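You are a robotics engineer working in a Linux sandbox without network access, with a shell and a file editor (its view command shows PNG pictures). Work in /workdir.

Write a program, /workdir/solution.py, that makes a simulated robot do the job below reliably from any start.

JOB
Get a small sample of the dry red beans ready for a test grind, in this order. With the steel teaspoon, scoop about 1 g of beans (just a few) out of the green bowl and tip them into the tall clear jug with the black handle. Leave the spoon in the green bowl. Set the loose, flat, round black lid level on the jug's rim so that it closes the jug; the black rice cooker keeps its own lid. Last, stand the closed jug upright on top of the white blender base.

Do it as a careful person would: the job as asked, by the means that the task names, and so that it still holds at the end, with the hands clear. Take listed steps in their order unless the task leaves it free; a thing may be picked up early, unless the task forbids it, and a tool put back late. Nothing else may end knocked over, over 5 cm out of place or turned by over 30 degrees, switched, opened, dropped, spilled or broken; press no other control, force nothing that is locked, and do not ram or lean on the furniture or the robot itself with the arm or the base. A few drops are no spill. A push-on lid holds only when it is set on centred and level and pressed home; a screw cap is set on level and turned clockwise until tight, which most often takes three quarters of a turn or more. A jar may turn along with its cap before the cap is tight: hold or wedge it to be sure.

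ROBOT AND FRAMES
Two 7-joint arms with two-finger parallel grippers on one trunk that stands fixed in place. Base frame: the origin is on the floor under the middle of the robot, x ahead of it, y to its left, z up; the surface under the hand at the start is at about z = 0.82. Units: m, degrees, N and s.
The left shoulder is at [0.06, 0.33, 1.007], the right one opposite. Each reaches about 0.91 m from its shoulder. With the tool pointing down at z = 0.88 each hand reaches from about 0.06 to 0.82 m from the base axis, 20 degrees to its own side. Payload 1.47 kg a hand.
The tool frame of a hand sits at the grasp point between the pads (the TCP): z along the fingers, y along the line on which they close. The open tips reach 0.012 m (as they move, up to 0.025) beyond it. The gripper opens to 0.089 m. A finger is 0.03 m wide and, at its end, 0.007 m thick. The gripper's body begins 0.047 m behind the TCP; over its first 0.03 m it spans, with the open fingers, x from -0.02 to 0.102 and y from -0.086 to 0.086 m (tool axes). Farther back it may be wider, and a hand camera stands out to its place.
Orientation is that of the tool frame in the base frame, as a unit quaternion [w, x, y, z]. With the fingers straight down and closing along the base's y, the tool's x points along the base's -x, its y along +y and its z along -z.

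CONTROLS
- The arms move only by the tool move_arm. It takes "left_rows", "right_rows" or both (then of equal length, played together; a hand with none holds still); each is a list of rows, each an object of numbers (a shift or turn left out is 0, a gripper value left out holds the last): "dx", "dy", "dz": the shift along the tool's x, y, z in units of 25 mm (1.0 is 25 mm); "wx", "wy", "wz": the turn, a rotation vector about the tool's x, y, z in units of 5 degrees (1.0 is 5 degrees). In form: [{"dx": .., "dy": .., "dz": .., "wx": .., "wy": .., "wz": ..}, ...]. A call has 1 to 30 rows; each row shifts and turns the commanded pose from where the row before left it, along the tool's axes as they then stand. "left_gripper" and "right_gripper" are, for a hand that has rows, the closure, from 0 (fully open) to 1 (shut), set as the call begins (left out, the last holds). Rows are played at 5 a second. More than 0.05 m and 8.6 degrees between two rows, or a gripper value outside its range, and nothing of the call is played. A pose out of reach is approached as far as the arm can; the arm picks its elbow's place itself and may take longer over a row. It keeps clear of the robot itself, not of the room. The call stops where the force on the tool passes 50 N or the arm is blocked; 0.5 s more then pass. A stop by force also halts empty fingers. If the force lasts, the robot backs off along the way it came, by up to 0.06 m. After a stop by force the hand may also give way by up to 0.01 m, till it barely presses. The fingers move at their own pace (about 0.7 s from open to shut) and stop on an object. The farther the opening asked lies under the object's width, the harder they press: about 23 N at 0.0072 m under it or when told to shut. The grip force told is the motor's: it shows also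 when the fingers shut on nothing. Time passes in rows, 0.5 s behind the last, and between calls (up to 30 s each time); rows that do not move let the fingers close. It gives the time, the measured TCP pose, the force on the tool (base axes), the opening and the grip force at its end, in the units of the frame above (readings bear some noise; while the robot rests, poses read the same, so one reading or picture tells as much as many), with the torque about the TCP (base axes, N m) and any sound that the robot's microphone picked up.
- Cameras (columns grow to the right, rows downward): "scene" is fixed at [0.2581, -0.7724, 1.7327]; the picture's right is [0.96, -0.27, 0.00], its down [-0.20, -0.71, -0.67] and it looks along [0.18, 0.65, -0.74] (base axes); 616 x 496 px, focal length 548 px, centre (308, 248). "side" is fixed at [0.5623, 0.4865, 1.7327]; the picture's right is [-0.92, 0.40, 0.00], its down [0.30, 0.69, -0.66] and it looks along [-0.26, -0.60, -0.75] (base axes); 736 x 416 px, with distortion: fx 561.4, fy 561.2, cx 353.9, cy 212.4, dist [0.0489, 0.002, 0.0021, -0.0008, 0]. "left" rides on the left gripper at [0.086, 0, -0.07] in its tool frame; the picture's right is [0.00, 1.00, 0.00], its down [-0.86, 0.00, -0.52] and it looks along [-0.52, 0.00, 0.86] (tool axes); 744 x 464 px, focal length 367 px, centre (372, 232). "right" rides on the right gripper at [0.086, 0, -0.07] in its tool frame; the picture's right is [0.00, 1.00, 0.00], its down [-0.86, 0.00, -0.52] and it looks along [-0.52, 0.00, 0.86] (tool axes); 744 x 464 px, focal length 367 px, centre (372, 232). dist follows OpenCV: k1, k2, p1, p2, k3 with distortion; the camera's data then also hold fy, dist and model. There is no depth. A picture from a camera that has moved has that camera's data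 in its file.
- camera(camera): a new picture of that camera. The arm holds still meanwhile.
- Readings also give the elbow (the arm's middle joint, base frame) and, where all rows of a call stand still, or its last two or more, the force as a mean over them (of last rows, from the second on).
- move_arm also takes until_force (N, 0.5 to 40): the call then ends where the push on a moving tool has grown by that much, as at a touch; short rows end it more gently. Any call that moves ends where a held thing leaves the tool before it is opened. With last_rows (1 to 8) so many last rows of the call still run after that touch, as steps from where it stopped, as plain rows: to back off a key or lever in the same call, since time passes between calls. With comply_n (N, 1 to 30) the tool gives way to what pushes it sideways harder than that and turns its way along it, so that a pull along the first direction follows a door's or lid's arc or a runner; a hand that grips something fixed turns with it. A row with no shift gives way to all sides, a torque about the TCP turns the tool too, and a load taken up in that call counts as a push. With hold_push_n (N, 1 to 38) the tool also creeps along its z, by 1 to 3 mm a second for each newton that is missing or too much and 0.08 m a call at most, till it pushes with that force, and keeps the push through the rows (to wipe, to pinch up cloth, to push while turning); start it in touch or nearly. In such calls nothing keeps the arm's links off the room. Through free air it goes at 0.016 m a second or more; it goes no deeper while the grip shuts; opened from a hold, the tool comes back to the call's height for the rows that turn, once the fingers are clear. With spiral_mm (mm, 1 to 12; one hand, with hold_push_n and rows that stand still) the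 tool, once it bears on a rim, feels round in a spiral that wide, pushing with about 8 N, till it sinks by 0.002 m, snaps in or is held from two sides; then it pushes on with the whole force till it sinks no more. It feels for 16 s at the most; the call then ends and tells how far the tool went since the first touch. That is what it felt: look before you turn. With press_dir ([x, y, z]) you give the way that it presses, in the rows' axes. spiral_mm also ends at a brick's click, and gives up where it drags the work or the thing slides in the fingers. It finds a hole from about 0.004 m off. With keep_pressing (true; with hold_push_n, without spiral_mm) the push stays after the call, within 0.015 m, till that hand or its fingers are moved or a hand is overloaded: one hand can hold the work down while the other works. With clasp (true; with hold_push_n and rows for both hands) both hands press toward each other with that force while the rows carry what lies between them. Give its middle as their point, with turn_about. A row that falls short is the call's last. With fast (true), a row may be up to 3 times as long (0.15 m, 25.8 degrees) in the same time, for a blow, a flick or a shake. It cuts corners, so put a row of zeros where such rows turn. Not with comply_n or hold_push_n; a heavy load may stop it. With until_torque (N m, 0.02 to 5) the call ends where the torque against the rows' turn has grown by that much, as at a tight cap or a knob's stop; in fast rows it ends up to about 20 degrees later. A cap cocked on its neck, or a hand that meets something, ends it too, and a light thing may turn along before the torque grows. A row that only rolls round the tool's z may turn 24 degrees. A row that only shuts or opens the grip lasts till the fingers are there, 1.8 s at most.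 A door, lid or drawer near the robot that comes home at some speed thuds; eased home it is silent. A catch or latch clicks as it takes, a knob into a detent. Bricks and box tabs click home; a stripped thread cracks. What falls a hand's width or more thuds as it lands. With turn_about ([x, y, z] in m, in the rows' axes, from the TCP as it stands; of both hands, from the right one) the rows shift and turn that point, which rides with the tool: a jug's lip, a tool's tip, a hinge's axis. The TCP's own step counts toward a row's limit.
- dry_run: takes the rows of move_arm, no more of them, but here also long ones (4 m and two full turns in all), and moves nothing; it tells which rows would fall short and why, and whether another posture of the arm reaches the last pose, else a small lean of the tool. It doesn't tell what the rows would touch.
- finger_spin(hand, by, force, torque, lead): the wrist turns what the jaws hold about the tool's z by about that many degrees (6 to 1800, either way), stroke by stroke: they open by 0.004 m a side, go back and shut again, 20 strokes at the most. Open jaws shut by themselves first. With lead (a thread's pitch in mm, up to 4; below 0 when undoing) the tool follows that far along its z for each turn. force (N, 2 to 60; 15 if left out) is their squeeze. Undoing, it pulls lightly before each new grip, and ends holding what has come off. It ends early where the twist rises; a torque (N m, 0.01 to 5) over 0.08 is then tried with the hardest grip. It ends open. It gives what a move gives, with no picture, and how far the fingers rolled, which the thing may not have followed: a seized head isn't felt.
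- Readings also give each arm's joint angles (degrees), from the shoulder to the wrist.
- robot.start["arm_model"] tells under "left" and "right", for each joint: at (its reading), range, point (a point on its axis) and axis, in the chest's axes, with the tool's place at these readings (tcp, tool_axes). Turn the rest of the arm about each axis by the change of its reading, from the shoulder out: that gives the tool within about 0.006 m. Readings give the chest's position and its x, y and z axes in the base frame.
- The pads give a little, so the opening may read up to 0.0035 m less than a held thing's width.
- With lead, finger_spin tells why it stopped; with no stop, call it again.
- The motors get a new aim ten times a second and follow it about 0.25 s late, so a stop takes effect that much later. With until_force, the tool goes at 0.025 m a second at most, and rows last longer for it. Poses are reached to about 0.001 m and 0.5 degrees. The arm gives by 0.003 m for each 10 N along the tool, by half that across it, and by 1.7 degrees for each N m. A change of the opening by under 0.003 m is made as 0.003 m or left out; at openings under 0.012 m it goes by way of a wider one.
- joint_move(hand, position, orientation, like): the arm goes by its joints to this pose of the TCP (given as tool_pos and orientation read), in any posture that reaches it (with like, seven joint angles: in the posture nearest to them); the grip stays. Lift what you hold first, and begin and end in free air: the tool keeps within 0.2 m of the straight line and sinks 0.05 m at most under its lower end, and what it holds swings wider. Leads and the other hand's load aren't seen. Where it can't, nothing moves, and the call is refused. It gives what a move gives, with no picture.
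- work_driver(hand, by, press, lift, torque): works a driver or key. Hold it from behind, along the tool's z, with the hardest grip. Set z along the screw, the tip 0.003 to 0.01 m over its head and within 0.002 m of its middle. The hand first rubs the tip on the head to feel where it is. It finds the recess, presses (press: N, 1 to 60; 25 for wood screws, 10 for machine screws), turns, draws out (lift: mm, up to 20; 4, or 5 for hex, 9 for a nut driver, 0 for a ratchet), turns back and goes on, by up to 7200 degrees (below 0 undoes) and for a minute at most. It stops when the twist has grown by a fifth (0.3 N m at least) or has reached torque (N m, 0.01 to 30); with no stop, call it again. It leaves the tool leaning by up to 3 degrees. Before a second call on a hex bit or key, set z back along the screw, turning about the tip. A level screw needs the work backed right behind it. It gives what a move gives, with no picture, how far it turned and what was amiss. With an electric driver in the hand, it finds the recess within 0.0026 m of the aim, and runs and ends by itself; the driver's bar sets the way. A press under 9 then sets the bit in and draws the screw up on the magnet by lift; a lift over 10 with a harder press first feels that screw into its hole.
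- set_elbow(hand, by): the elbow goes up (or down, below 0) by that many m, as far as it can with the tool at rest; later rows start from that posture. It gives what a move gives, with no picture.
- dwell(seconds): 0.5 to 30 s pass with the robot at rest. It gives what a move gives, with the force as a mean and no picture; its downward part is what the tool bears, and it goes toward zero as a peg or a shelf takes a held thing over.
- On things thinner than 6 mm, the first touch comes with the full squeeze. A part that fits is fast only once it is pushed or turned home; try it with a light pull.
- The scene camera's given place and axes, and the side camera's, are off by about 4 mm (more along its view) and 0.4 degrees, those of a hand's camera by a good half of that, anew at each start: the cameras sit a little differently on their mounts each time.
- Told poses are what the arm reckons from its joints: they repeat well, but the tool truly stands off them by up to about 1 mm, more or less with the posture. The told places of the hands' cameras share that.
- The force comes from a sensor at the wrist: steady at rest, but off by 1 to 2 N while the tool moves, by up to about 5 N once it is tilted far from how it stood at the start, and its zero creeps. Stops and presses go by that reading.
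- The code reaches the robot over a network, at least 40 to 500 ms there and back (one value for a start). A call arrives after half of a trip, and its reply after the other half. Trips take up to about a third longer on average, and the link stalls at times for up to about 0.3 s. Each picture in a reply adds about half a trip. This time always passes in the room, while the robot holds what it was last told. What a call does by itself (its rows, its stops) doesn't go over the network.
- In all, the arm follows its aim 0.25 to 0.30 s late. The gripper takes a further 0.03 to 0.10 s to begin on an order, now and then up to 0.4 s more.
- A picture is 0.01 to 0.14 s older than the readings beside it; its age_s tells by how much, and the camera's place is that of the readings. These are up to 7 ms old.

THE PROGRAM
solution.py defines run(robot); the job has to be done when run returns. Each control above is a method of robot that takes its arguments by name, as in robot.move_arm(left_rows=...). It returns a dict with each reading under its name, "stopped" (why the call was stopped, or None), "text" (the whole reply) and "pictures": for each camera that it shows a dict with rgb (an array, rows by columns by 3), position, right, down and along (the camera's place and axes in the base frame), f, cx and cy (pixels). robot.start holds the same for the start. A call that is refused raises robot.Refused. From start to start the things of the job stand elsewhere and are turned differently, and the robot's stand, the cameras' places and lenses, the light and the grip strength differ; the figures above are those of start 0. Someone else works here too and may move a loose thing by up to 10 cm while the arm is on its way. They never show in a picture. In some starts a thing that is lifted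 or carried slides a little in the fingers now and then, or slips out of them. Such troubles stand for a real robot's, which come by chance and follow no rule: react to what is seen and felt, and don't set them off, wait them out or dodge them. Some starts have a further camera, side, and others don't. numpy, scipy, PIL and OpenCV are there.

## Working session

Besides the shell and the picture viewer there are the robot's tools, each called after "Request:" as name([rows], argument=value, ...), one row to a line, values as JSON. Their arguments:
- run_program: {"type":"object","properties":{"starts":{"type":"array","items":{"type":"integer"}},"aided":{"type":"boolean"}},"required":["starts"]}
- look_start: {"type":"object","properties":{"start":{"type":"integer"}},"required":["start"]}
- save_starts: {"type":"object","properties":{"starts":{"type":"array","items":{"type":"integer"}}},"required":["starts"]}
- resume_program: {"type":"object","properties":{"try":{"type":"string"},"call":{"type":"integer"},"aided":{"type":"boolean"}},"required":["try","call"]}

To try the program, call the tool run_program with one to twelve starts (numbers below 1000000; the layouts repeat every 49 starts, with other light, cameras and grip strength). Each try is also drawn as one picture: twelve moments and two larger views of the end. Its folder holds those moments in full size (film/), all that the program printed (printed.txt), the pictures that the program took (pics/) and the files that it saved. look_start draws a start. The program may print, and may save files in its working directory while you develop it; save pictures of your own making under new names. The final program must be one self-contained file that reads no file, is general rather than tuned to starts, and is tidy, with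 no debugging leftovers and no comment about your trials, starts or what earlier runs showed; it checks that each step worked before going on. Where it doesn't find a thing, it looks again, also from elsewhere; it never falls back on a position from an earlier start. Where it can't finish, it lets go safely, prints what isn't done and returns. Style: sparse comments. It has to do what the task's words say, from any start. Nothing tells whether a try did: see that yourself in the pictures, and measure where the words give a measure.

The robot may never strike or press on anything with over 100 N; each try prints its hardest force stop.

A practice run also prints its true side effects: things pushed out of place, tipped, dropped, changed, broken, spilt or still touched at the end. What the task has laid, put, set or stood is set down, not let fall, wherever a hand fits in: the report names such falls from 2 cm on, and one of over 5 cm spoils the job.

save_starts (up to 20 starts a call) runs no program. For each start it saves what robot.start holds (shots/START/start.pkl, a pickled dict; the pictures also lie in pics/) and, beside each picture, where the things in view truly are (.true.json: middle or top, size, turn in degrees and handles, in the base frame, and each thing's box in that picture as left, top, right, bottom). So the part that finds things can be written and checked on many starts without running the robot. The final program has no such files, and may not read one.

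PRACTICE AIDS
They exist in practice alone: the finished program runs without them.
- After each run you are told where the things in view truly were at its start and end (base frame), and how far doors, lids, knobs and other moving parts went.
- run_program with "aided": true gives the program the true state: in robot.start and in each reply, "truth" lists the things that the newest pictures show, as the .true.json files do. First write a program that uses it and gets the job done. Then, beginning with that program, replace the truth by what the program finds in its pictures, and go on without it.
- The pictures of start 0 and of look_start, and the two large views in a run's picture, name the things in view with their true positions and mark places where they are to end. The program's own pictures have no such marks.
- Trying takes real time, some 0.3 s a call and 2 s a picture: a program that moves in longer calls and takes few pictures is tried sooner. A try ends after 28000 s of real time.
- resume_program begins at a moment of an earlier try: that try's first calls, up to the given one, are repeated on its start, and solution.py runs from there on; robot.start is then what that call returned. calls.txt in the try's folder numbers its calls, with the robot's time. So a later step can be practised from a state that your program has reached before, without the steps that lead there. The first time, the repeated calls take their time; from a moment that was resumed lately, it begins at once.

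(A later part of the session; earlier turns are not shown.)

```bash
cd /workdir && cat src/e_find.py src/f_rig.py
```

```text
# ---------------------------------------------------------------- finding things

CELL = 0.0025
GRID = level_grid(np.arange(0.1, 1.05, CELL), np.arange(-0.65, 0.6, CELL), TABLE)


def stencil(inside, around):
    return (inside / inside.sum() - around / max(around.sum(), 1)).astype(np.float32)


def round_stencil(inner, outer, margin):
    span = np.arange(-60, 61) * CELL
    r = np.hypot(span, span[:, None])
    inside = (r >= inner) & (r <= outer)
    return stencil(inside, ~inside & (r >= inner - margin) & (r <= outer + margin))


def spoon_stencil(yaw):
    along, across, _ = np.moveaxis(level_grid(*[np.arange(-34, 35) * CELL] * 2, 0) @ attitude(yaw), 2, 0)
    x, half, _ = np.array(SPOON_SHAPE).T
    beyond = np.maximum(np.abs(across) - np.interp(along, x, half), np.abs(along) - x[-1])
    return stencil((beyond < 0) / np.interp(along, x, half + 0.004), (beyond > 0.003) & (beyond < 0.01))


def marks(name):
    """What gives a thing away from afar: (class, height, stencil) for each turn that it may have."""
    if name == "spoon":
        return {yaw: [("grey", 0.007, spoon_stencil(yaw))] for yaw in range(0, 360, 8)}
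    return {0: {"bowl": [("green", 0.05, round_stencil(0, BOWL_R, 0.02))],
                "lid": [("slate", 0.02, round_stencil(0, LID_R, 0.015))],
                "base": [("white", 0.09, round_stencil(0, 0.075, 0.04)), ("white", 0.012, round_stencil(0, BASE_R, 0.02)),
                         ("black", BASE_H, round_stencil(0, DRIVE[0], 0.015))],
                "jug": [("lines", JUG_H, round_stencil(RIM[0] - 0.002, RIM[0] + 0.002, 0.006)), ("grey", CONE[1], round_stencil(0, 0.04, 0.04))],
                "closed jug": [("slate", LID_SEAT + 0.02, round_stencil(0, LID_R, 0.015))],
                "cooker": [("black", 0.17, round_stencil(0, COOKER_R, 0.03)), ("black", 0.03, round_stencil(0, COOKER_R - 0.01, 0.03))],
                }.get(name) or [(name, 0.09, round_stencil(0, MUG_R, 0.02)), (name, 0.01, round_stencil(0, MUG_R, 0.02))]}


def likely_places(name, picture, height, near=None, count=4):
    laid, scores, turns = {}, [], marks(name)
    for signs in turns.values():
        for kind, level, _ in signs:
            if (kind, level) not in laid:
                view = np.nan_to_num(picture.read(kind, GRID + (height + level) * UP))
                laid[kind, level] = cv2.morphologyEx(view, cv2.MORPH_TOPHAT, np.ones((15, 15))) if name == "spoon" else view
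        scores.append(sum(cv2.filter2D(laid[kind, level], -1, kernel) for kind, level, kernel in signs))
    score, yaws = np.max(scores, 0), np.array(list(turns))[np.argmax(scores, 0)]
    if near is not None:
        score[np.linalg.norm(GRID[..., :2] - near[:2], axis=2) > 0.15] = 0
    for _ in range(count):
        cell = np.unravel_index(score.argmax(), score.shape)
        if score[cell] < 0.15:
            break
        yield GRID[cell] + height * UP, attitude(yaws[cell])
        score[np.linalg.norm(GRID - GRID[cell], axis=2) < 0.025] = 0


def handle_turn(kind, line, p, picture):
    """The turn at which a handle, a line of (radius, height), shows best against what is beside it."""
    yaws = np.arange(0.0, 360.0, 3.0)
    radius, _, height = resampled([(r, 0, z) for r, z in line], 16)[0].T
    points = p + radius[:, None] * heading(yaws)[:, None] + height[:, None] * UP
    aside = 0.013 * along_curve(points, np.gradient(points, axis=1), picture.eye)[1]
    on, one, other = (picture.read(kind, points + k * aside) for k in (0, 1, -1))
    return attitude(yaws[np.argmax(np.nan_to_num(on - 0.4 * (one + other)).mean(1))])


def posts_of(name, pose):
    (x, y, z), out = pose[0], pose[1][:, 0]
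    rings = {"spoon": [(d, 0.012, 0, 0.014) for d in (-0.055, -0.02, 0.02, 0.05)],
             "bowl": [(0, BOWL_R, 0, BOWL_H)],
             "lid": [(0, LID_R, 0, 0.022), (0, KNOB_R, 0, LID_H)],
             "base": [(0, BASE_R, 0, BASE_H), (0, 0.12, 0.05, 0.115)],
             "cooker": [(0, COOKER_R + 0.03, 0, COOKER_H), (0, 0.06, 0, 0.25)],
             "jug": JUG_POSTS,
             "closed jug": JUG_POSTS + [(0, LID_R, JUG_H, JUG_H + 0.01), (0, KNOB_R, JUG_H, LID_SEAT + LID_H)],
             }.get(name, [(0, MUG_R + 0.002, 0, MUG_H), (0.05, 0.011, 0.015, 0.085), (0.068, 0.011, 0.025, 0.08)])
    return [[x + d * out[0], y + d * out[1], radius, z + bottom, z + top] for d, radius, bottom, top in rings]


class Counter:
    """Where the things stand, how surely that is known, and which of them were not where they were last seen."""

    HANDLES = {"jug": ("black", HANDLE_LINE), "closed jug": ("black", HANDLE_LINE), **{c: (c, MUG_HANDLE) for c in MUGS}}
    ENOUGH = {"base": 0.5, "jug": 0.5, "closed jug": 0.55, "cooker": 0.25}

    def __init__(self):
        self.poses, self.doubt, self.extra = {}, {}, {}
        self.missing, self.sighted = set(), set()
        self.wall = 0.78

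    def posts(self):
        return {name: posts_of(name, pose) for name, pose in self.poses.items()} | self.extra

    def posts_but(self, *names):
        return [p for name, posts in self.posts().items() if name not in names for p in posts]

    def room_at(self, point, *leaving_out):
        return float(post_gap(point[None], np.zeros(1), self.posts_but(*leaving_out)))

    def expect(self, name, p, yaw, doubt):
        self.poses[name], self.doubt[name] = (p, attitude(yaw)), doubt

    def forget(self, name):
        self.missing.discard(name)
        return self.poses.pop(name, None)

    def screens(self, name, picture):
        return self.posts_but(name, "spoon"), np.concatenate([np.zeros((0, 4))] + [b for other, b in picture.balls.items() if other != name])

    def refit(self, name, pose, picture, reaches=(0.012, 0.007, 0.004, 0.002, 0.001)):
        freedom = 0.03, 0.03, 0, 0, 0, 0.3 if name in ("spoon", "jug", "closed jug") else 0
        pose, found, in_sight = fit(EDGES[name], pose, [picture], freedom, reaches, functools.partial(self.screens, name))
        return pose, found * (found >= self.ENOUGH.get(name, 0.65)), in_sight

    def search(self, name, picture, near=None):
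        best = None, 0.0, 0.0
        for p, r in likely_places(name, picture, 0.0 if near is None else near[2] - TABLE, near):
            if p[0] < self.wall - 0.68 or (name == "spoon" and p[1] < -0.45):
                continue
            for reaches in ((0.025, 0.015, 0.008), (0.008, 0.004, 0.003, 0.002, 0.001))[name == "spoon":]:
                if name in self.HANDLES:
                    r = handle_turn(*self.HANDLES[name], p, picture)
                (p, r), found, in_sight = self.refit(name, (p, r), picture, reaches)
            if in_sight > (0.6 if name == "spoon" else 0.4) and found * min(in_sight, 0.8) > best[1] * min(best[2], 0.8):
                best = (p, r), found, in_sight
        return best

    def vacated(self, name, picture):
        """Whether bare wood shows where the thing was."""
        p, r = self.poses[name]
        inset = 0.002 if name == "spoon" else 0.007
        edges = EDGES[name](r.T @ (picture.eye - p))
        inside = p + np.concatenate([points - inset * normals for kind, points, normals in edges if kind != "ridge"]) @ r.T
        wood = picture.read("wood", inside)[~screened(inside, picture.eye, *self.screens(name, picture))]
        return np.nansum(wood) > max(0.45 * np.isfinite(wood).sum(), 0.2 * len(inside))

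    def note(self, name, picture, pose, found, in_sight):
        """Keep the better of two sightings that agree. A poor one in a new place only calls for a closer look."""
        ray = picture.eye - pose[0]
        doubt = 0.0004 + 0.005 * (ray @ ray) / max(ray[2], 0.1) / np.sqrt(found * in_sight)
        old, old_doubt = self.poses.get(name, pose), self.doubt.get(name, 1.0)
        agree = np.linalg.norm(pose[0] - old[0]) + 0.0005 * angle_between(pose[1], old[1]) < 1.5 * (doubt + old_doubt)
        if not agree and (doubt > 0.008 or found < 0.6):
            SAY('   poor', name, pose[0].round(3), round(found, 2), round(doubt, 4))  #DEV
            return doubt < 0.014 and self.miss(name)
        if not agree or doubt < 1.2 * old_doubt:
            NOTE(name, self.poses.get(name), pose, found, in_sight, doubt)  #DEV
            self.poses[name], self.doubt[name] = pose, doubt
        self.sighted.add(name)
        self.missing.discard(name)

    def miss(self, name):
        if name not in MUGS:
            SAY('   missing', name)  #DEV
            self.missing.add(name)

    def measure_wall(self, pictures):
        """How far ahead the wooden top meets the wall that carries the cupboard."""
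        wood = np.max([np.nan_to_num(picture.read("wood", GRID)) for picture in pictures], 0).sum(1) * CELL
        rows = np.flatnonzero(wood > 0.2)
        if len(rows):
            self.wall = max(self.wall, GRID[rows[-1], 0, 0])

    def discover(self, name, pictures):
        finds = [(picture, *self.search(name, picture)) for picture in pictures]
        best = max(finds, key=lambda f: f[2] ** 2 * min(f[3], 0.8))
        if best[2]:
            self.note(name, *best)

    def update(self, picture):
        for name in [n for n in self.poses if n != "cooker"]:
            pose, found, in_sight = self.refit(name, self.poses[name], picture)
            if found and in_sight > 0.3:
                if name not in MUGS:
                    self.note(name, picture, pose, found, in_sight)
            elif in_sight > 0.3 or name in self.missing:
                vacated = self.vacated(name, picture)
                find = self.search(name, picture, self.poses[name][0]) if vacated or in_sight > 0.45 or name in self.missing else (None, 0)
                if find[1]:
                    self.note(name, picture, *find)
                elif vacated:
                    self.miss(name)


# ---------------------------------------------------------------- the robot

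def ring_of_balls(radius, height, size, count):
    return [[*(radius * out[:2]), height, size] for out in heading(np.arange(count) * 360.0 / count)]


JUG_BALLS = ring_of_balls(0.038, 0.013, 0.013, 10) + [(0, 0, 0.06, 0.056), (0, 0, 0.11, 0.064), (0, 0, 0.16, 0.07)]
LOADS = {"spoon": [(0.057, 0, 0.007, 0.011), (0.041, 0, 0.008, 0.014), (0.02, 0, 0.011, 0.005), (-0.03, 0, 0.005, 0.006), (-0.062, 0, 0.003, 0.006)],
         "lid": ring_of_balls(0.061, 0.013, 0.013, 20) + ring_of_balls(0.037, 0.016, 0.016, 10),
         **dict.fromkeys(JUGS, JUG_BALLS + ring_of_balls(0.058, JUG_H, 0.017, 14))}
WIDTHS = {"spoon": (0.0045, 0.0105), "lid": (0.046, 0.056), **dict.fromkeys(JUGS, (0.012, 0.028))}
JAWS = {"spoon": 0.02, "lid": 0.075, **dict.fromkeys(JUGS, 0.032)}


def other(hand):
    return HANDS[hand == "left"]


class Rig:
    """The robot's controls, its last readings and what it knows of the counter."""

    def __init__(self, robot):
        self.robot, self.state = robot, robot.start
        chest = np.array(robot.start["chest position"])
        self.chains = {hand: Chain(robot.start["arm_model"][hand], chest) for hand in HANDS}
        self.counter = Counter()
        self.offsets = {hand: np.zeros(3) for hand in HANDS}
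        self.parked = {}
        self.holder = self.held = self.in_hand = None
        self.keep_level, self.empty_force = False, np.zeros(3)

    def call(self, control, **arguments):
        try:
            reply = getattr(self.robot, control)(**arguments)
        except self.robot.Refused as why:
            raise Trouble(f"{control} was refused ({why})") from None
        if "left_tool_pos" in reply:
            self.state = reply
        LOG(self, control, arguments, reply)  #DEV
        return reply

    def pose(self, hand):
        w, x, y, z = self.state[hand + "_orientation"]
        return np.array(self.state[hand + "_tool_pos"]), Rotation.from_quat([x, y, z, w]).as_matrix()

    def joints(self, hand):
        return np.radians(self.state[hand + "_joint angles"])

    def opening(self, hand):
        return self.state[hand + "_gripper_width"]

    def arm_balls(self, hand, q):
        centres, radii, tcp, rot = self.chains[hand].balls(q[None])
        return np.r_[np.c_[centres[0], radii], moved_balls((tcp[0], rot[0]), hand_balls(self.opening(hand)))]

    def picture(self, hand, data=None):
        balls = {"arm": self.arm_balls(other(hand), self.joints(other(hand)))}
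        if self.held:
            balls[self.held] = moved_balls(self.held_pose(), LOADS[self.held])
        data = data or self.call("camera", camera=hand)["pictures"][hand]
        return Picture(data, self.opening(hand), self.offsets[hand], balls)

    def look(self, hand):
        """Bring the counter up to date from both hands' cameras; returns this hand's picture."""
        picture = self.picture(hand)
        self.counter.update(picture)
        self.counter.update(self.picture(other(hand)))
        return picture

    def held_pose(self):
        return compose(self.pose(self.holder), self.in_hand)

    def holding(self):
        return self.opening(self.holder) > 0.0015

    def holding_well(self):
        least, most = WIDTHS[self.held]
        return least < self.opening(self.holder) < most

    def planner(self, hand, touch=(), opening=None, load=None, ahead=False):
        """Load is a thing's name and pose in the hand; ahead reckons with the other arm as parked."""
        if load is None and hand == self.holder:
            load = self.held, self.in_hand
        balls = moved_balls(load[1], LOADS[load[0]]) if load else np.zeros((0, 4))
        rest = self.arm_balls(other(hand), self.parked[other(hand)] if ahead else self.joints(other(hand)))
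        return Planner(self.chains[hand], self.counter, rest, self.opening(hand) if opening is None else opening, balls, touch)

    def move(self, hand, poses, step=0.04, degrees=8.0, **options):
        """Follow poses by rows; returns why it stopped, if it did."""
        poses = subdivide([self.pose(hand)] + list(poses), step, degrees)
        rows = []
        for (p0, r0), (p1, r1) in zip(poses, poses[1:]):
            values = np.r_[r0.T @ (p1 - p0) / 0.025, Rotation.from_matrix(r0.T @ r1).as_rotvec(degrees=True) / 5]
            rows.append(dict(zip(("dx", "dy", "dz", "wx", "wy", "wz"), values.tolist())))
        for part in np.array_split(np.arange(len(rows)), (len(rows) + 29) // 30):
            stopped = self.call("move_arm", **{hand + "_rows": [rows[i] for i in part]}, **options)["stopped"]
            (p, r), goal = self.pose(hand), poses[part[-1] + 1]
            if stopped or np.linalg.norm(p - goal[0]) > 0.012 or angle_between(r, goal[1]) > 4:
                return stopped or "out of reach"
        return None

    def go(self, hand, *poses, **options):
        stopped = self.move(hand, poses, **options)
        if stopped:
            raise Trouble(f"the {hand} hand did not get where it should ({stopped})")

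    def creep(self, hand, *poses):
        self.go(hand, *poses, step=0.01, degrees=4, until_force=4)

    def touch(self, hand, shift, force, step=0.002):
        """Move straight until something is felt; returns whether it was."""
        p, r = self.pose(hand)
        return bool(self.move(hand, [(p + shift, r)], step=step, until_force=force))

    def grip(self, hand, opening):
        closure = float(np.clip(1 - opening / 0.089, 0, 1))
        self.call("move_arm", **{hand + "_rows": [{"dx": 0.0}], hand + "_gripper": closure})
        return self.opening(hand)

    def feel(self, hand):
        """The steady force on the tool."""
        return np.array(self.call("dwell", seconds=0.6)[hand + "_mean force"])

    def swing(self, hand, q):
        """Go by the joints toward a posture; returns False if the robot will not."""
        tcp, rot = self.chains[hand].forward(q[None])[:2]
        x, y, z, w = Rotation.from_matrix(rot[0]).as_quat().tolist()
        try:
            reply = self.call("joint_move", hand=hand, position=tcp[0].tolist(), orientation=[w, x, y, z], like=np.degrees(q).tolist())
        except Trouble:
            SAY('   refused', np.degrees(q).round())  #DEV
            return False
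        if reply["stopped"]:
            raise Trouble(f"the {hand} arm was stopped ({reply['stopped']})")
        return True

    def travel(self, hand, legs):
        """Bring the hand through free air to the first pose of the legs, in a posture from which it can follow them."""
        first, refused, spoilt = legs[0][1][0], [], []
        for _ in range(8):
            free, now = self.planner(hand), self.joints(hand)
            goal, score = best_posture(legs, now, spoilt)
            if score <= 0:
                raise Trouble(f"the {hand} arm finds no clear posture")
            direct = [self.pose(hand), first]
            if free.hand_clearance(direct) >= min(0.03, free.hand_clearance(direct[:1]), free.hand_clearance(direct[1:])) - 0.002:
                there, worst = free.follow(now[None], direct)
                if worst[0] >= min(0.5, score - 0.1, free.arm_score(now[None])[0] - 0.05) and follow_legs(legs, there)[0] >= min(0.5, 0.7 * score):
                    return self.go(hand, first, step=0.048, degrees=8.4)
            way = None if hand == self.holder and self.keep_level else free.route(now, goal, refused)
            if way is None:
                raise Trouble(f"the {hand} arm finds no clear way")
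            for q in way:
                if not self.swing(hand, q):
                    refused.append(q)
                    break
                refused = []
                if np.abs(self.joints(hand) - q).max() > 0.25:
                    break
            else:
                if follow_legs(legs, self.joints(hand)[None])[0] >= min(0.3, 0.5 * score):
                    return
                spoilt.append(goal)
        raise Trouble(f"the {hand} arm did not take the posture asked")

    def withdraw(self, hand):
        """Lift the hand out from among the things, by the freest way."""
        p, r = self.pose(hand)
        planner, now = self.planner(hand, ("table",)), self.joints(hand)[None]
        if p[2] > SAFE_HEIGHT - 0.015 and planner.hand_clearance([(p, r)]) > 0.02:
            return
        asides = [0.02 * UP, -0.04 * r[:, 2], -0.09 * r[:, 2]] + [0.05 * out + 0.02 * UP for out in heading(np.arange(0, 360, 45))]
        ways = [[(q, r), (np.r_[q[:2], max(SAFE_HEIGHT, q[2] + 0.01)], r)] for q in p + np.array(asides)]

        def freedom(way):
            poses = subdivide([(p, r)] + way, 0.01, 8)
            gaps = planner.hand_gap(np.array([q for q, _ in poses]), np.array([r] * len(poses)))
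            return np.minimum(gaps - 0.015, 0).sum() + 0.1 * min(planner.follow(now, [(p, r)] + way)[1][0], 0.3)

        self.go(hand, *max(ways, key=freedom), step=0.015, until_force=8)

    def park(self, hand, watched=None):
        """Wait at the side, watching a point or else the middle of the counter."""
        side = 1 if hand == "left" else -1
        pose = viewpoint(np.array([0.224, 0.567 * side, 1.27]), np.array([0.422, 0.194 * side, TABLE]) if watched is None else watched)
        p, r = self.pose(hand)
        if np.linalg.norm(p - pose[0]) > 0.02 or angle_between(r, pose[1]) > 8:
            self.withdraw(hand)
            self.travel(hand, [(self.planner(hand), [pose])])
        if hand != self.holder and self.opening(hand) < 0.08:
            self.grip(hand, 0.089)
        if watched is None:
            self.parked[hand] = self.joints(hand)
```

```bash
cd /workdir && cat src/g_ways.py src/h_hands.py
```

```text
# ---------------------------------------------------------------- ways of the hand and of what it holds

STROKE = [(-0.012, 0.02), (0.0, 0.0065), (0.02, 0.0065), (0.033, 0.0075), (0.04, 0.015), (0.044, 0.024), (0.046, 0.035), (0.046, 0.05), (0.045, 0.085)]
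YAWS = range(-180, 180, 30)
JUG_GRIPS = [(6, 0), (7, 10), (9, 20), (13, 30), (20, 43)]
TIPPINGS = [(yaw, *angles) for yaw in YAWS for angles in ((35, 85), (35, -85), (72, 0))]


def spoon_descent(spoon, lean, slant, along=0.002, around=0):
    """The way down to the grip on the handle; the camera is on the side of the spoon's bowl unless turned around."""
    p, r = spoon
    yaw = bearing(r[:, 0]) + around
    tool = pointing(yaw, lean)
    grip = p + along * r[:, 0] + 0.015 * abs(np.sin(np.radians(lean))) * UP - 0.025 * tool[:, 2]
    back = -np.tan(np.radians(slant)) * heading(yaw)
    return [(grip + h * UP + np.clip(h - 0.014, 0, 0.066) * back, tool) for h in (SAFE_HEIGHT - grip[2], 0.15, 0.08, 0.014, 0.0)]


def squared(in_hand):
    """The spoon as the pads leave it: midway between them and in line with them."""
    x, y = unit(in_hand[1][:, 0] * [1, 0, 1]), np.array([0, np.sign(in_hand[1][1, 1]), 0])
    r = np.c_[x, y, np.cross(x, y)]
    return (in_hand[0] + in_hand[1] @ SPOON_PINCH) * [1, 0, 1] - r @ SPOON_PINCH, r


def spoon_at(centre, yaw, ahead, height, pitch=None):
    """The spoon with its tip ahead of a centre; without a pitch, as flat as the bowl's rim lets it."""
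    if pitch is None:
        run, rise = ahead + 0.066, BOWL_H - height
        pitch = max(0.0, np.degrees(np.arctan2(rise, run) + np.arcsin(0.009 / np.hypot(rise, run))))
    r = attitude(yaw, pitch)
    return at(centre, height) + ahead * heading(yaw) - r @ SPOON_TIP, r


def into_bowl(bowl, yaw):
    return [spoon_at(bowl, yaw, -0.012, height, 46) for height in (0.22, 0.15, 0.08)]


def scoop(bowl, yaw):
    """Through the beans and up the wall; then tilted back, so that beans at the tip roll into the hollow."""
    return [spoon_at(bowl, yaw, *point) for point in STROKE] + [spoon_at(bowl, yaw, 0.04, 0.115, pitch) for pitch in (-22, -8)]


def spoon_over(centre, height, *angles):
    r = attitude(*angles)
    return at(centre, height) - r @ SPOON_HOLLOW, r


def tipping(centre, rim, yaw, pitch, roll):
    """From level over a vessel to tipped out in its mouth, and back."""
    low = rim + 0.025 * abs(np.sin(np.radians(roll)))
    level = spoon_over(centre, max(rim, BOWL_H) + 0.05, yaw, -8, 0)
    return [level, spoon_over(centre, max(rim, BOWL_H) + 0.025, yaw, 0.3 * pitch, 0.3 * roll), spoon_over(centre, low + 0.005, yaw, pitch, roll), level]


def laying(bowl, yaw):
    return [spoon_at(bowl, yaw, -0.008, 0.02, 46), spoon_at(bowl, yaw, 0.005, 0.008, 45), spoon_at(bowl, yaw, 0.03, 0.008, 33)]


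def lid_descent(lid, yaw, lean):
    tool = pointing(yaw, lean)
    slope = np.sin(np.radians(lean))
    grip = lid[0] + (0.0275 + 0.015 * abs(slope)) * UP + 0.015 * slope * heading(yaw) - 0.0205 * tool[:, 2]
    return [(grip + h * UP, tool) for h in (SAFE_HEIGHT - grip[2], 0.13, 0.05, 0.0)]


def jug_descent(jug, side, swing, dip):
    """The way to the handle's upright bar: from the side, one finger through the loop and close under its top."""
    p, r = jug
    tool = pointing(bearing(r[:, 0]) + side * (90 + swing), 90 - dip)
    drop = (0.015 + 0.009 * abs(tool[2, 2])) / np.cos(np.radians(dip))
    grip = p + r @ HANDLE_TOP - drop * UP - 0.004 * tool[:, 2], tool
    near = backed(grip, 0.055)
    return [raised(near, SAFE_HEIGHT + 0.02 - near[0][2]), near, grip]


def carrying(start, goal, height, turned):
    """A thing lifted from where it is and brought level over a place, its foot at that height."""
    yaw = bearing(start[1][:, 0])
    return [start, (at(start[0], height), attitude(yaw)), (at(goal, height), attitude(yaw + turned))]


def gripping(in_hand, poses):
    """The tool's poses that put a held thing in these poses."""
    return [compose(pose, inverse(in_hand)) for pose in poses]


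# ---------------------------------------------------------------- finding, taking and putting down

class Hands(Rig):
    """What all steps of the job share."""

    def __init__(self, robot):
        super().__init__(robot)
        self.setbacks, self.tried, self.views = 0, [], []
        self.pinched, self.slip, self.unseen = None, np.zeros(3), 0
        self.first_pictures = [self.picture(hand, robot.start["pictures"][hand]) for hand in HANDS]
        self.counter.measure_wall(self.first_pictures)

    def where(self, name):
        return self.counter.poses[name]

    def progress(self):
        self.setbacks, self.tried = 0, []

    def choose(self, options, rate, what, least=0.0):
        """The best option; one that keeps ending in setbacks gives way to the next."""
        option = best_of([(penalty + 0.15 * self.tried.count((what, option)), option) for penalty, option in options], rate, what, least)
        if self.setbacks:
            self.tried.append((what, option))
        return option

    def rate(self, hand, legs):
        return best_posture(legs, self.joints(hand))[1]

    def rate_from_here(self, hand, legs):
        room = min(planner.hand_clearance(poses) for planner, poses in legs) / 0.015
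        return room if room <= 0 else min(room, follow_legs(legs, self.joints(hand)[None])[0])

    def survey(self):
        for hand in HANDS:
            self.park(hand)
        pictures = [self.picture(hand) for hand in HANDS]
        for hand, *both in zip(HANDS, self.first_pictures, pictures):
            offsets, found = zip(*map(camera_offset, both))
            self.offsets[hand] = np.average(offsets, 0, np.array(found) ** 4 + 1e-9) * (max(found) > 0.5)
            for picture in both:
                picture.correct(self.offsets[hand])
        for name in ("bowl", "jug", "lid", "base", "cooker", *MUGS, "spoon"):
            self.counter.discover(name, self.first_pictures + pictures)
        self.counter.missing |= {"bowl", "jug", "lid", "base", "spoon"} - self.counter.poses.keys()
        for picture in pictures:
            self.counter.update(picture)
        self.find_missing()

    def look_at(self, target):
        """A closer look with a free hand, from a side not tried lately."""
        eye = lambda yaw, away: at(target + away * heading(yaw), 0.47)
        legs = lambda hand, *side: [(self.planner(hand, ahead=not self.held), [viewpoint(eye(*side), target)])]
        stale = lambda spot: sum(max(0.0, 0.5 - 2 * np.linalg.norm(spot - old)) for old in self.views[-5:])
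        options = [(stale(eye(yaw, away)) + abs(away - 0.2) + 0.3 * np.linalg.norm(eye(yaw, away) - self.pose(hand)[0]), (hand, yaw, away))
                   for hand in HANDS if hand != self.holder for yaw in YAWS for away in (0.1, 0.2, 0.32)]
        hand, *side = self.choose(options, lambda hand, *side: self.rate(hand, legs(hand, *side)), "look closer", 0.4)
        self.views.append(eye(*side))
        if not self.held:
            self.park(other(hand))
        self.withdraw(hand)
        self.travel(hand, legs(hand, *side))
        picture = self.picture(hand)
        self.counter.update(picture)
        return picture

    def find_missing(self):
        """Look from one place after another until all is found again."""
        counter = self.counter
        around = [at((counter.wall - back, y), 0) for back, y in ((0.45, 0.15), (0.45, -0.15), (0.25, 0.0), (0.35, 0.35), (0.35, -0.35))]
        for attempt in range(10):
            if not counter.missing:
                return
            name = min(counter.missing)
            if attempt < 2:
                picture = self.picture(HANDS[attempt])
                counter.update(picture)
            else:
                picture = self.look_at(self.where(name)[0] if name in counter.poses and attempt < 5 else around[attempt % 5])
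            for name in sorted(counter.missing):
                counter.discover(name, [picture])
        if counter.missing:
            raise Trouble("cannot find the " + " and the ".join(sorted(counter.missing)))

    def check_way(self, hand, poses, touch, name=None, was=None):
        """Look, and make sure that the way is clear and that the thing aimed at is still about where it was."""
        picture = self.look(hand)
        if self.counter.missing:
            raise Trouble(f"the {min(self.counter.missing)} is not where it was")
        if name:
            p, r = self.where(name)
            if np.linalg.norm(p - was[0]) > 0.02 or (name in ("spoon", *JUGS) and angle_between(r, was[1]) > 10):
                raise Trouble(f"the {name} has moved")
        if self.planner(hand, touch).hand_clearance([self.pose(hand)] + poses()) < -0.003:
            raise Trouble("something stands in the way")
        return picture

    def confirm(self, name):
        if name not in self.counter.sighted:
            self.counter.missing.add(name)
            raise Trouble(f"the {name} does not show")

    def close_in(self, hand, name, way, touch):
        """Follow a way toward a thing stage by stage, aiming anew after each look."""
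        was = self.where(name)
        for stage in range(1, len(way())):
            if stage < 3:
                self.counter.sighted.clear()
            self.check_way(hand, lambda: way()[stage:], touch, name, was)
            if stage == len(way()) - 1:
                self.confirm(name)
            self.creep(hand, way()[stage])

    def lifting(self, name, height):
        """The way of a thing off where it stands, first edging away from neighbours that may overhang it."""
        p, r = pose = self.where(name)
        shifts = np.concatenate([reach * heading(np.arange(0, 360, 30)) for reach in (0, 0.02, 0.04)])
        column = np.concatenate([moved_balls(raised(pose, h), LOADS[name]) for h in np.arange(0.02, 0.22, 0.04)])
        gaps = post_gap(column[:, :3] + shifts[:, None], column[:, 3], self.counter.posts_but(name))
        p = p + shifts[np.argmax(np.minimum(gaps, 0.012) - 0.1 * np.linalg.norm(shifts, axis=1))]
        return [pose, raised(pose, 0.015), (p + 0.02 * UP, r), (p + height * UP, r)]

    def take_hold(self, hand, name):
        """Shut the fingers on a thing; returns the picture of it in the hand."""
        self.grip(hand, 0)
        picture = self.picture(hand)
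        self.holder, self.held, self.in_hand = hand, name, compose(inverse(picture.tool), self.counter.forget(name))
        if not self.holding_well():
            self.lose_hold()
            raise Trouble(f"the fingers missed the {name}")
        return picture

    def check_hold(self):
        if not self.holding_well():
            raise Trouble(f"the {self.held} is not in the fingers as it should be")

    def let_go(self):
        hand, name, pose = self.holder, self.held, self.held_pose()
        self.holder = self.held = self.pinched = None
        self.keep_level = False
        self.grip(hand, JAWS[name] + 0.004 * (name != "lid"))
        return pose

    def lose_hold(self):
        name, (p, r) = self.held, self.let_go()
        on_base = name in JUGS and np.linalg.norm((p - self.where("base")[0])[:2]) < 0.05
        self.counter.expect(name, at(p, BASE_H * on_base), bearing(r[:, 0]), 0.1)
        self.counter.missing.add(name)

    def bring(self, poses, **options):
        self.go(self.holder, *gripping(self.in_hand, poses), **options)

    def see_held(self, picture=None):
        """Measure how the thing sits in the fingers."""
        if not self.holding():
            raise Trouble(f"the {self.held} has slipped out")
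        picture = picture or self.picture(self.holder)
        if self.held == "spoon":
            slip = spoon_slip(picture, compose(picture.tool, self.pinched)) if self.pinched else None
            self.unseen = self.unseen + 1 if slip is None else 0
            if slip is not None:
                self.slip, self.in_hand = slip, compose(self.pinched, [part[0] for part in slipped(slip[None])])
                HELD(self, compose(picture.tool, self.in_hand), 1, 1)  #DEV
            return
        pose = compose(picture.tool, self.in_hand)
        if self.held == "lid":
            pose, found, _ = fit(EDGES["lid"], pose, [picture], (0.004, 0.002, 0.004, 0.03, 0.05, 0), (0.012, 0.008, 0.004, 0.002, 0.001), None, LID_H * UP)
        else:
            pose, found, _ = hanging_jug(self.held, pose, [picture, self.picture(other(self.holder))], functools.partial(self.counter.screens, self.held))
        HELD(self, pose, found, _)  #DEV
        if found > 0.4:
            self.in_hand = compose(inverse(picture.tool), pose)

    def lower(self, force):
        """Lower what is held, giving way sideways, until what is under it pushes back with that force."""
        hand = self.holder
        free = self.feel(hand)
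        self.touch(hand, -0.04 * UP, 2)
        for _ in range(25):
            push = self.feel(hand) - free
            if not self.holding():
                raise Trouble(f"the {self.held} has slipped out")
            if push[2] > force:
                return
            p, r = self.pose(hand)
            self.go(hand, (p + np.r_[np.clip(0.0003 * push[:2], -0.002, 0.002), -0.001], r))
        raise Trouble(f"the {self.held} met nothing to stand on")

    def release(self):
        """Open the fingers, give way to the thing if it leans on one, and back out; returns its pose."""
        hand, name = self.holder, self.held
        pose = self.let_go()
        for _ in range(6 if name in JUGS else 0):
            p, r = self.pose(hand)
            push = r[:, 1] @ self.feel(hand) - self.empty_force[1]
            SAY('   push', round(push, 1))  #DEV
            if abs(push) < 1.2:
                break
            self.go(hand, (p + 0.003 * np.sign(push) * r[:, 1], r))
        self.go(hand, backed(self.pose(hand), 0.05), step=0.01)
        return pose

    def set_down(self, place, yaw):
        """From over a place, stand what is held on it and let go."""
        hand, name = self.holder, self.held
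        for height in (0.03, 0.015):
            self.see_held()
            self.creep(hand, *gripping(self.in_hand, [(place + height * UP, attitude(yaw))]))
        self.lower(12 if name in JUGS else 1.5)
        p, r = self.release()
        self.counter.expect(name, np.r_[p[:2], place[2]], bearing(r[:, 0]), 0.02)
        self.counter.sighted.clear()
        self.look(hand)

    def carrying_legs(self, hand, load, start, place, height, turned):
        """With a load carried level from a pose to a place at a height, set down there and left."""
        (name, in_hand), jaws = load, JAWS[load[0]]
        over = gripping(in_hand, carrying(start, place, height, turned))
        seat = raised(over[-1], place[2] - TABLE - height)
        under = ("table", "base") if place[2] > TABLE else ("table",)
        return [(self.planner(hand, (name, "table"), jaws, load, True), over), (self.planner(hand, (name, *under), jaws, load, True), [over[-1], seat]),
                (self.planner(hand, (name, "table"), jaws, (), True), [seat, backed(seat, 0.055)])]

    def put_aside(self, drawback=lambda pose: 0.0, suits=lambda pose: AMPLE):
        """Set what is held down on a free part of the counter that suits."""
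        hand, name, now, counter = self.holder, self.held, self.held_pose(), self.counter
        yaw, size = bearing(now[1][:, 0]), 0.05 if name == "spoon" else 0.08
        spots = [now[0][:2]] + [(counter.wall - back, y) for back in (0.56, 0.5, 0.44, 0.38) for y in np.arange(-0.3, 0.35, 0.05)]
        heights = (max(now[0][2] - TABLE, 0.04), 0.12, 0.25) if self.keep_level else (JUG_H + 0.03,)
        laid = lambda x, y, turned: (at((x, y), 0), attitude(yaw + turned))
        options = [(0.3 * np.linalg.norm(now[0][:2] - (x, y)) + 3 * max(size + 0.07 - room, 0) + 2 * max(counter.wall - 0.48 - x, 0) + abs(turned) / 2000
                    + height / 2 + drawback(laid(x, y, turned)), (x, y, turned, height)) for x, y in spots if x > counter.wall - 0.58
                   if (room := counter.room_at(at((x, y), 0.02))) > size for turned in range(-135, 181, 45) for height in heights]

        def legs(x, y, turned, height):
            return self.carrying_legs(hand, (name, self.in_hand), now, at((x, y), 0), height, turned)[not self.keep_level:]

        def rate(*how):
            score = (self.rate_from_here if self.keep_level else self.rate)(hand, legs(*how))
            return score if score <= 0 else min(score, suits(laid(*how[:3])))

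        how = self.choose(options, rate, f"put the {name} down")
        place = laid(*how[:3])[0]
        self.park(other(hand), place + 0.15 * UP)
        if self.keep_level:
            self.go(hand, *legs(*how)[0][1][1:], step=0.015, degrees=3)
        else:
            self.travel(hand, legs(*how))
        self.check_way(hand, lambda: legs(*how)[-2][1], ("table",))
        self.set_down(place, yaw + how[2])
        self.withdraw(hand)
        self.look(hand)
        self.confirm(name)
```

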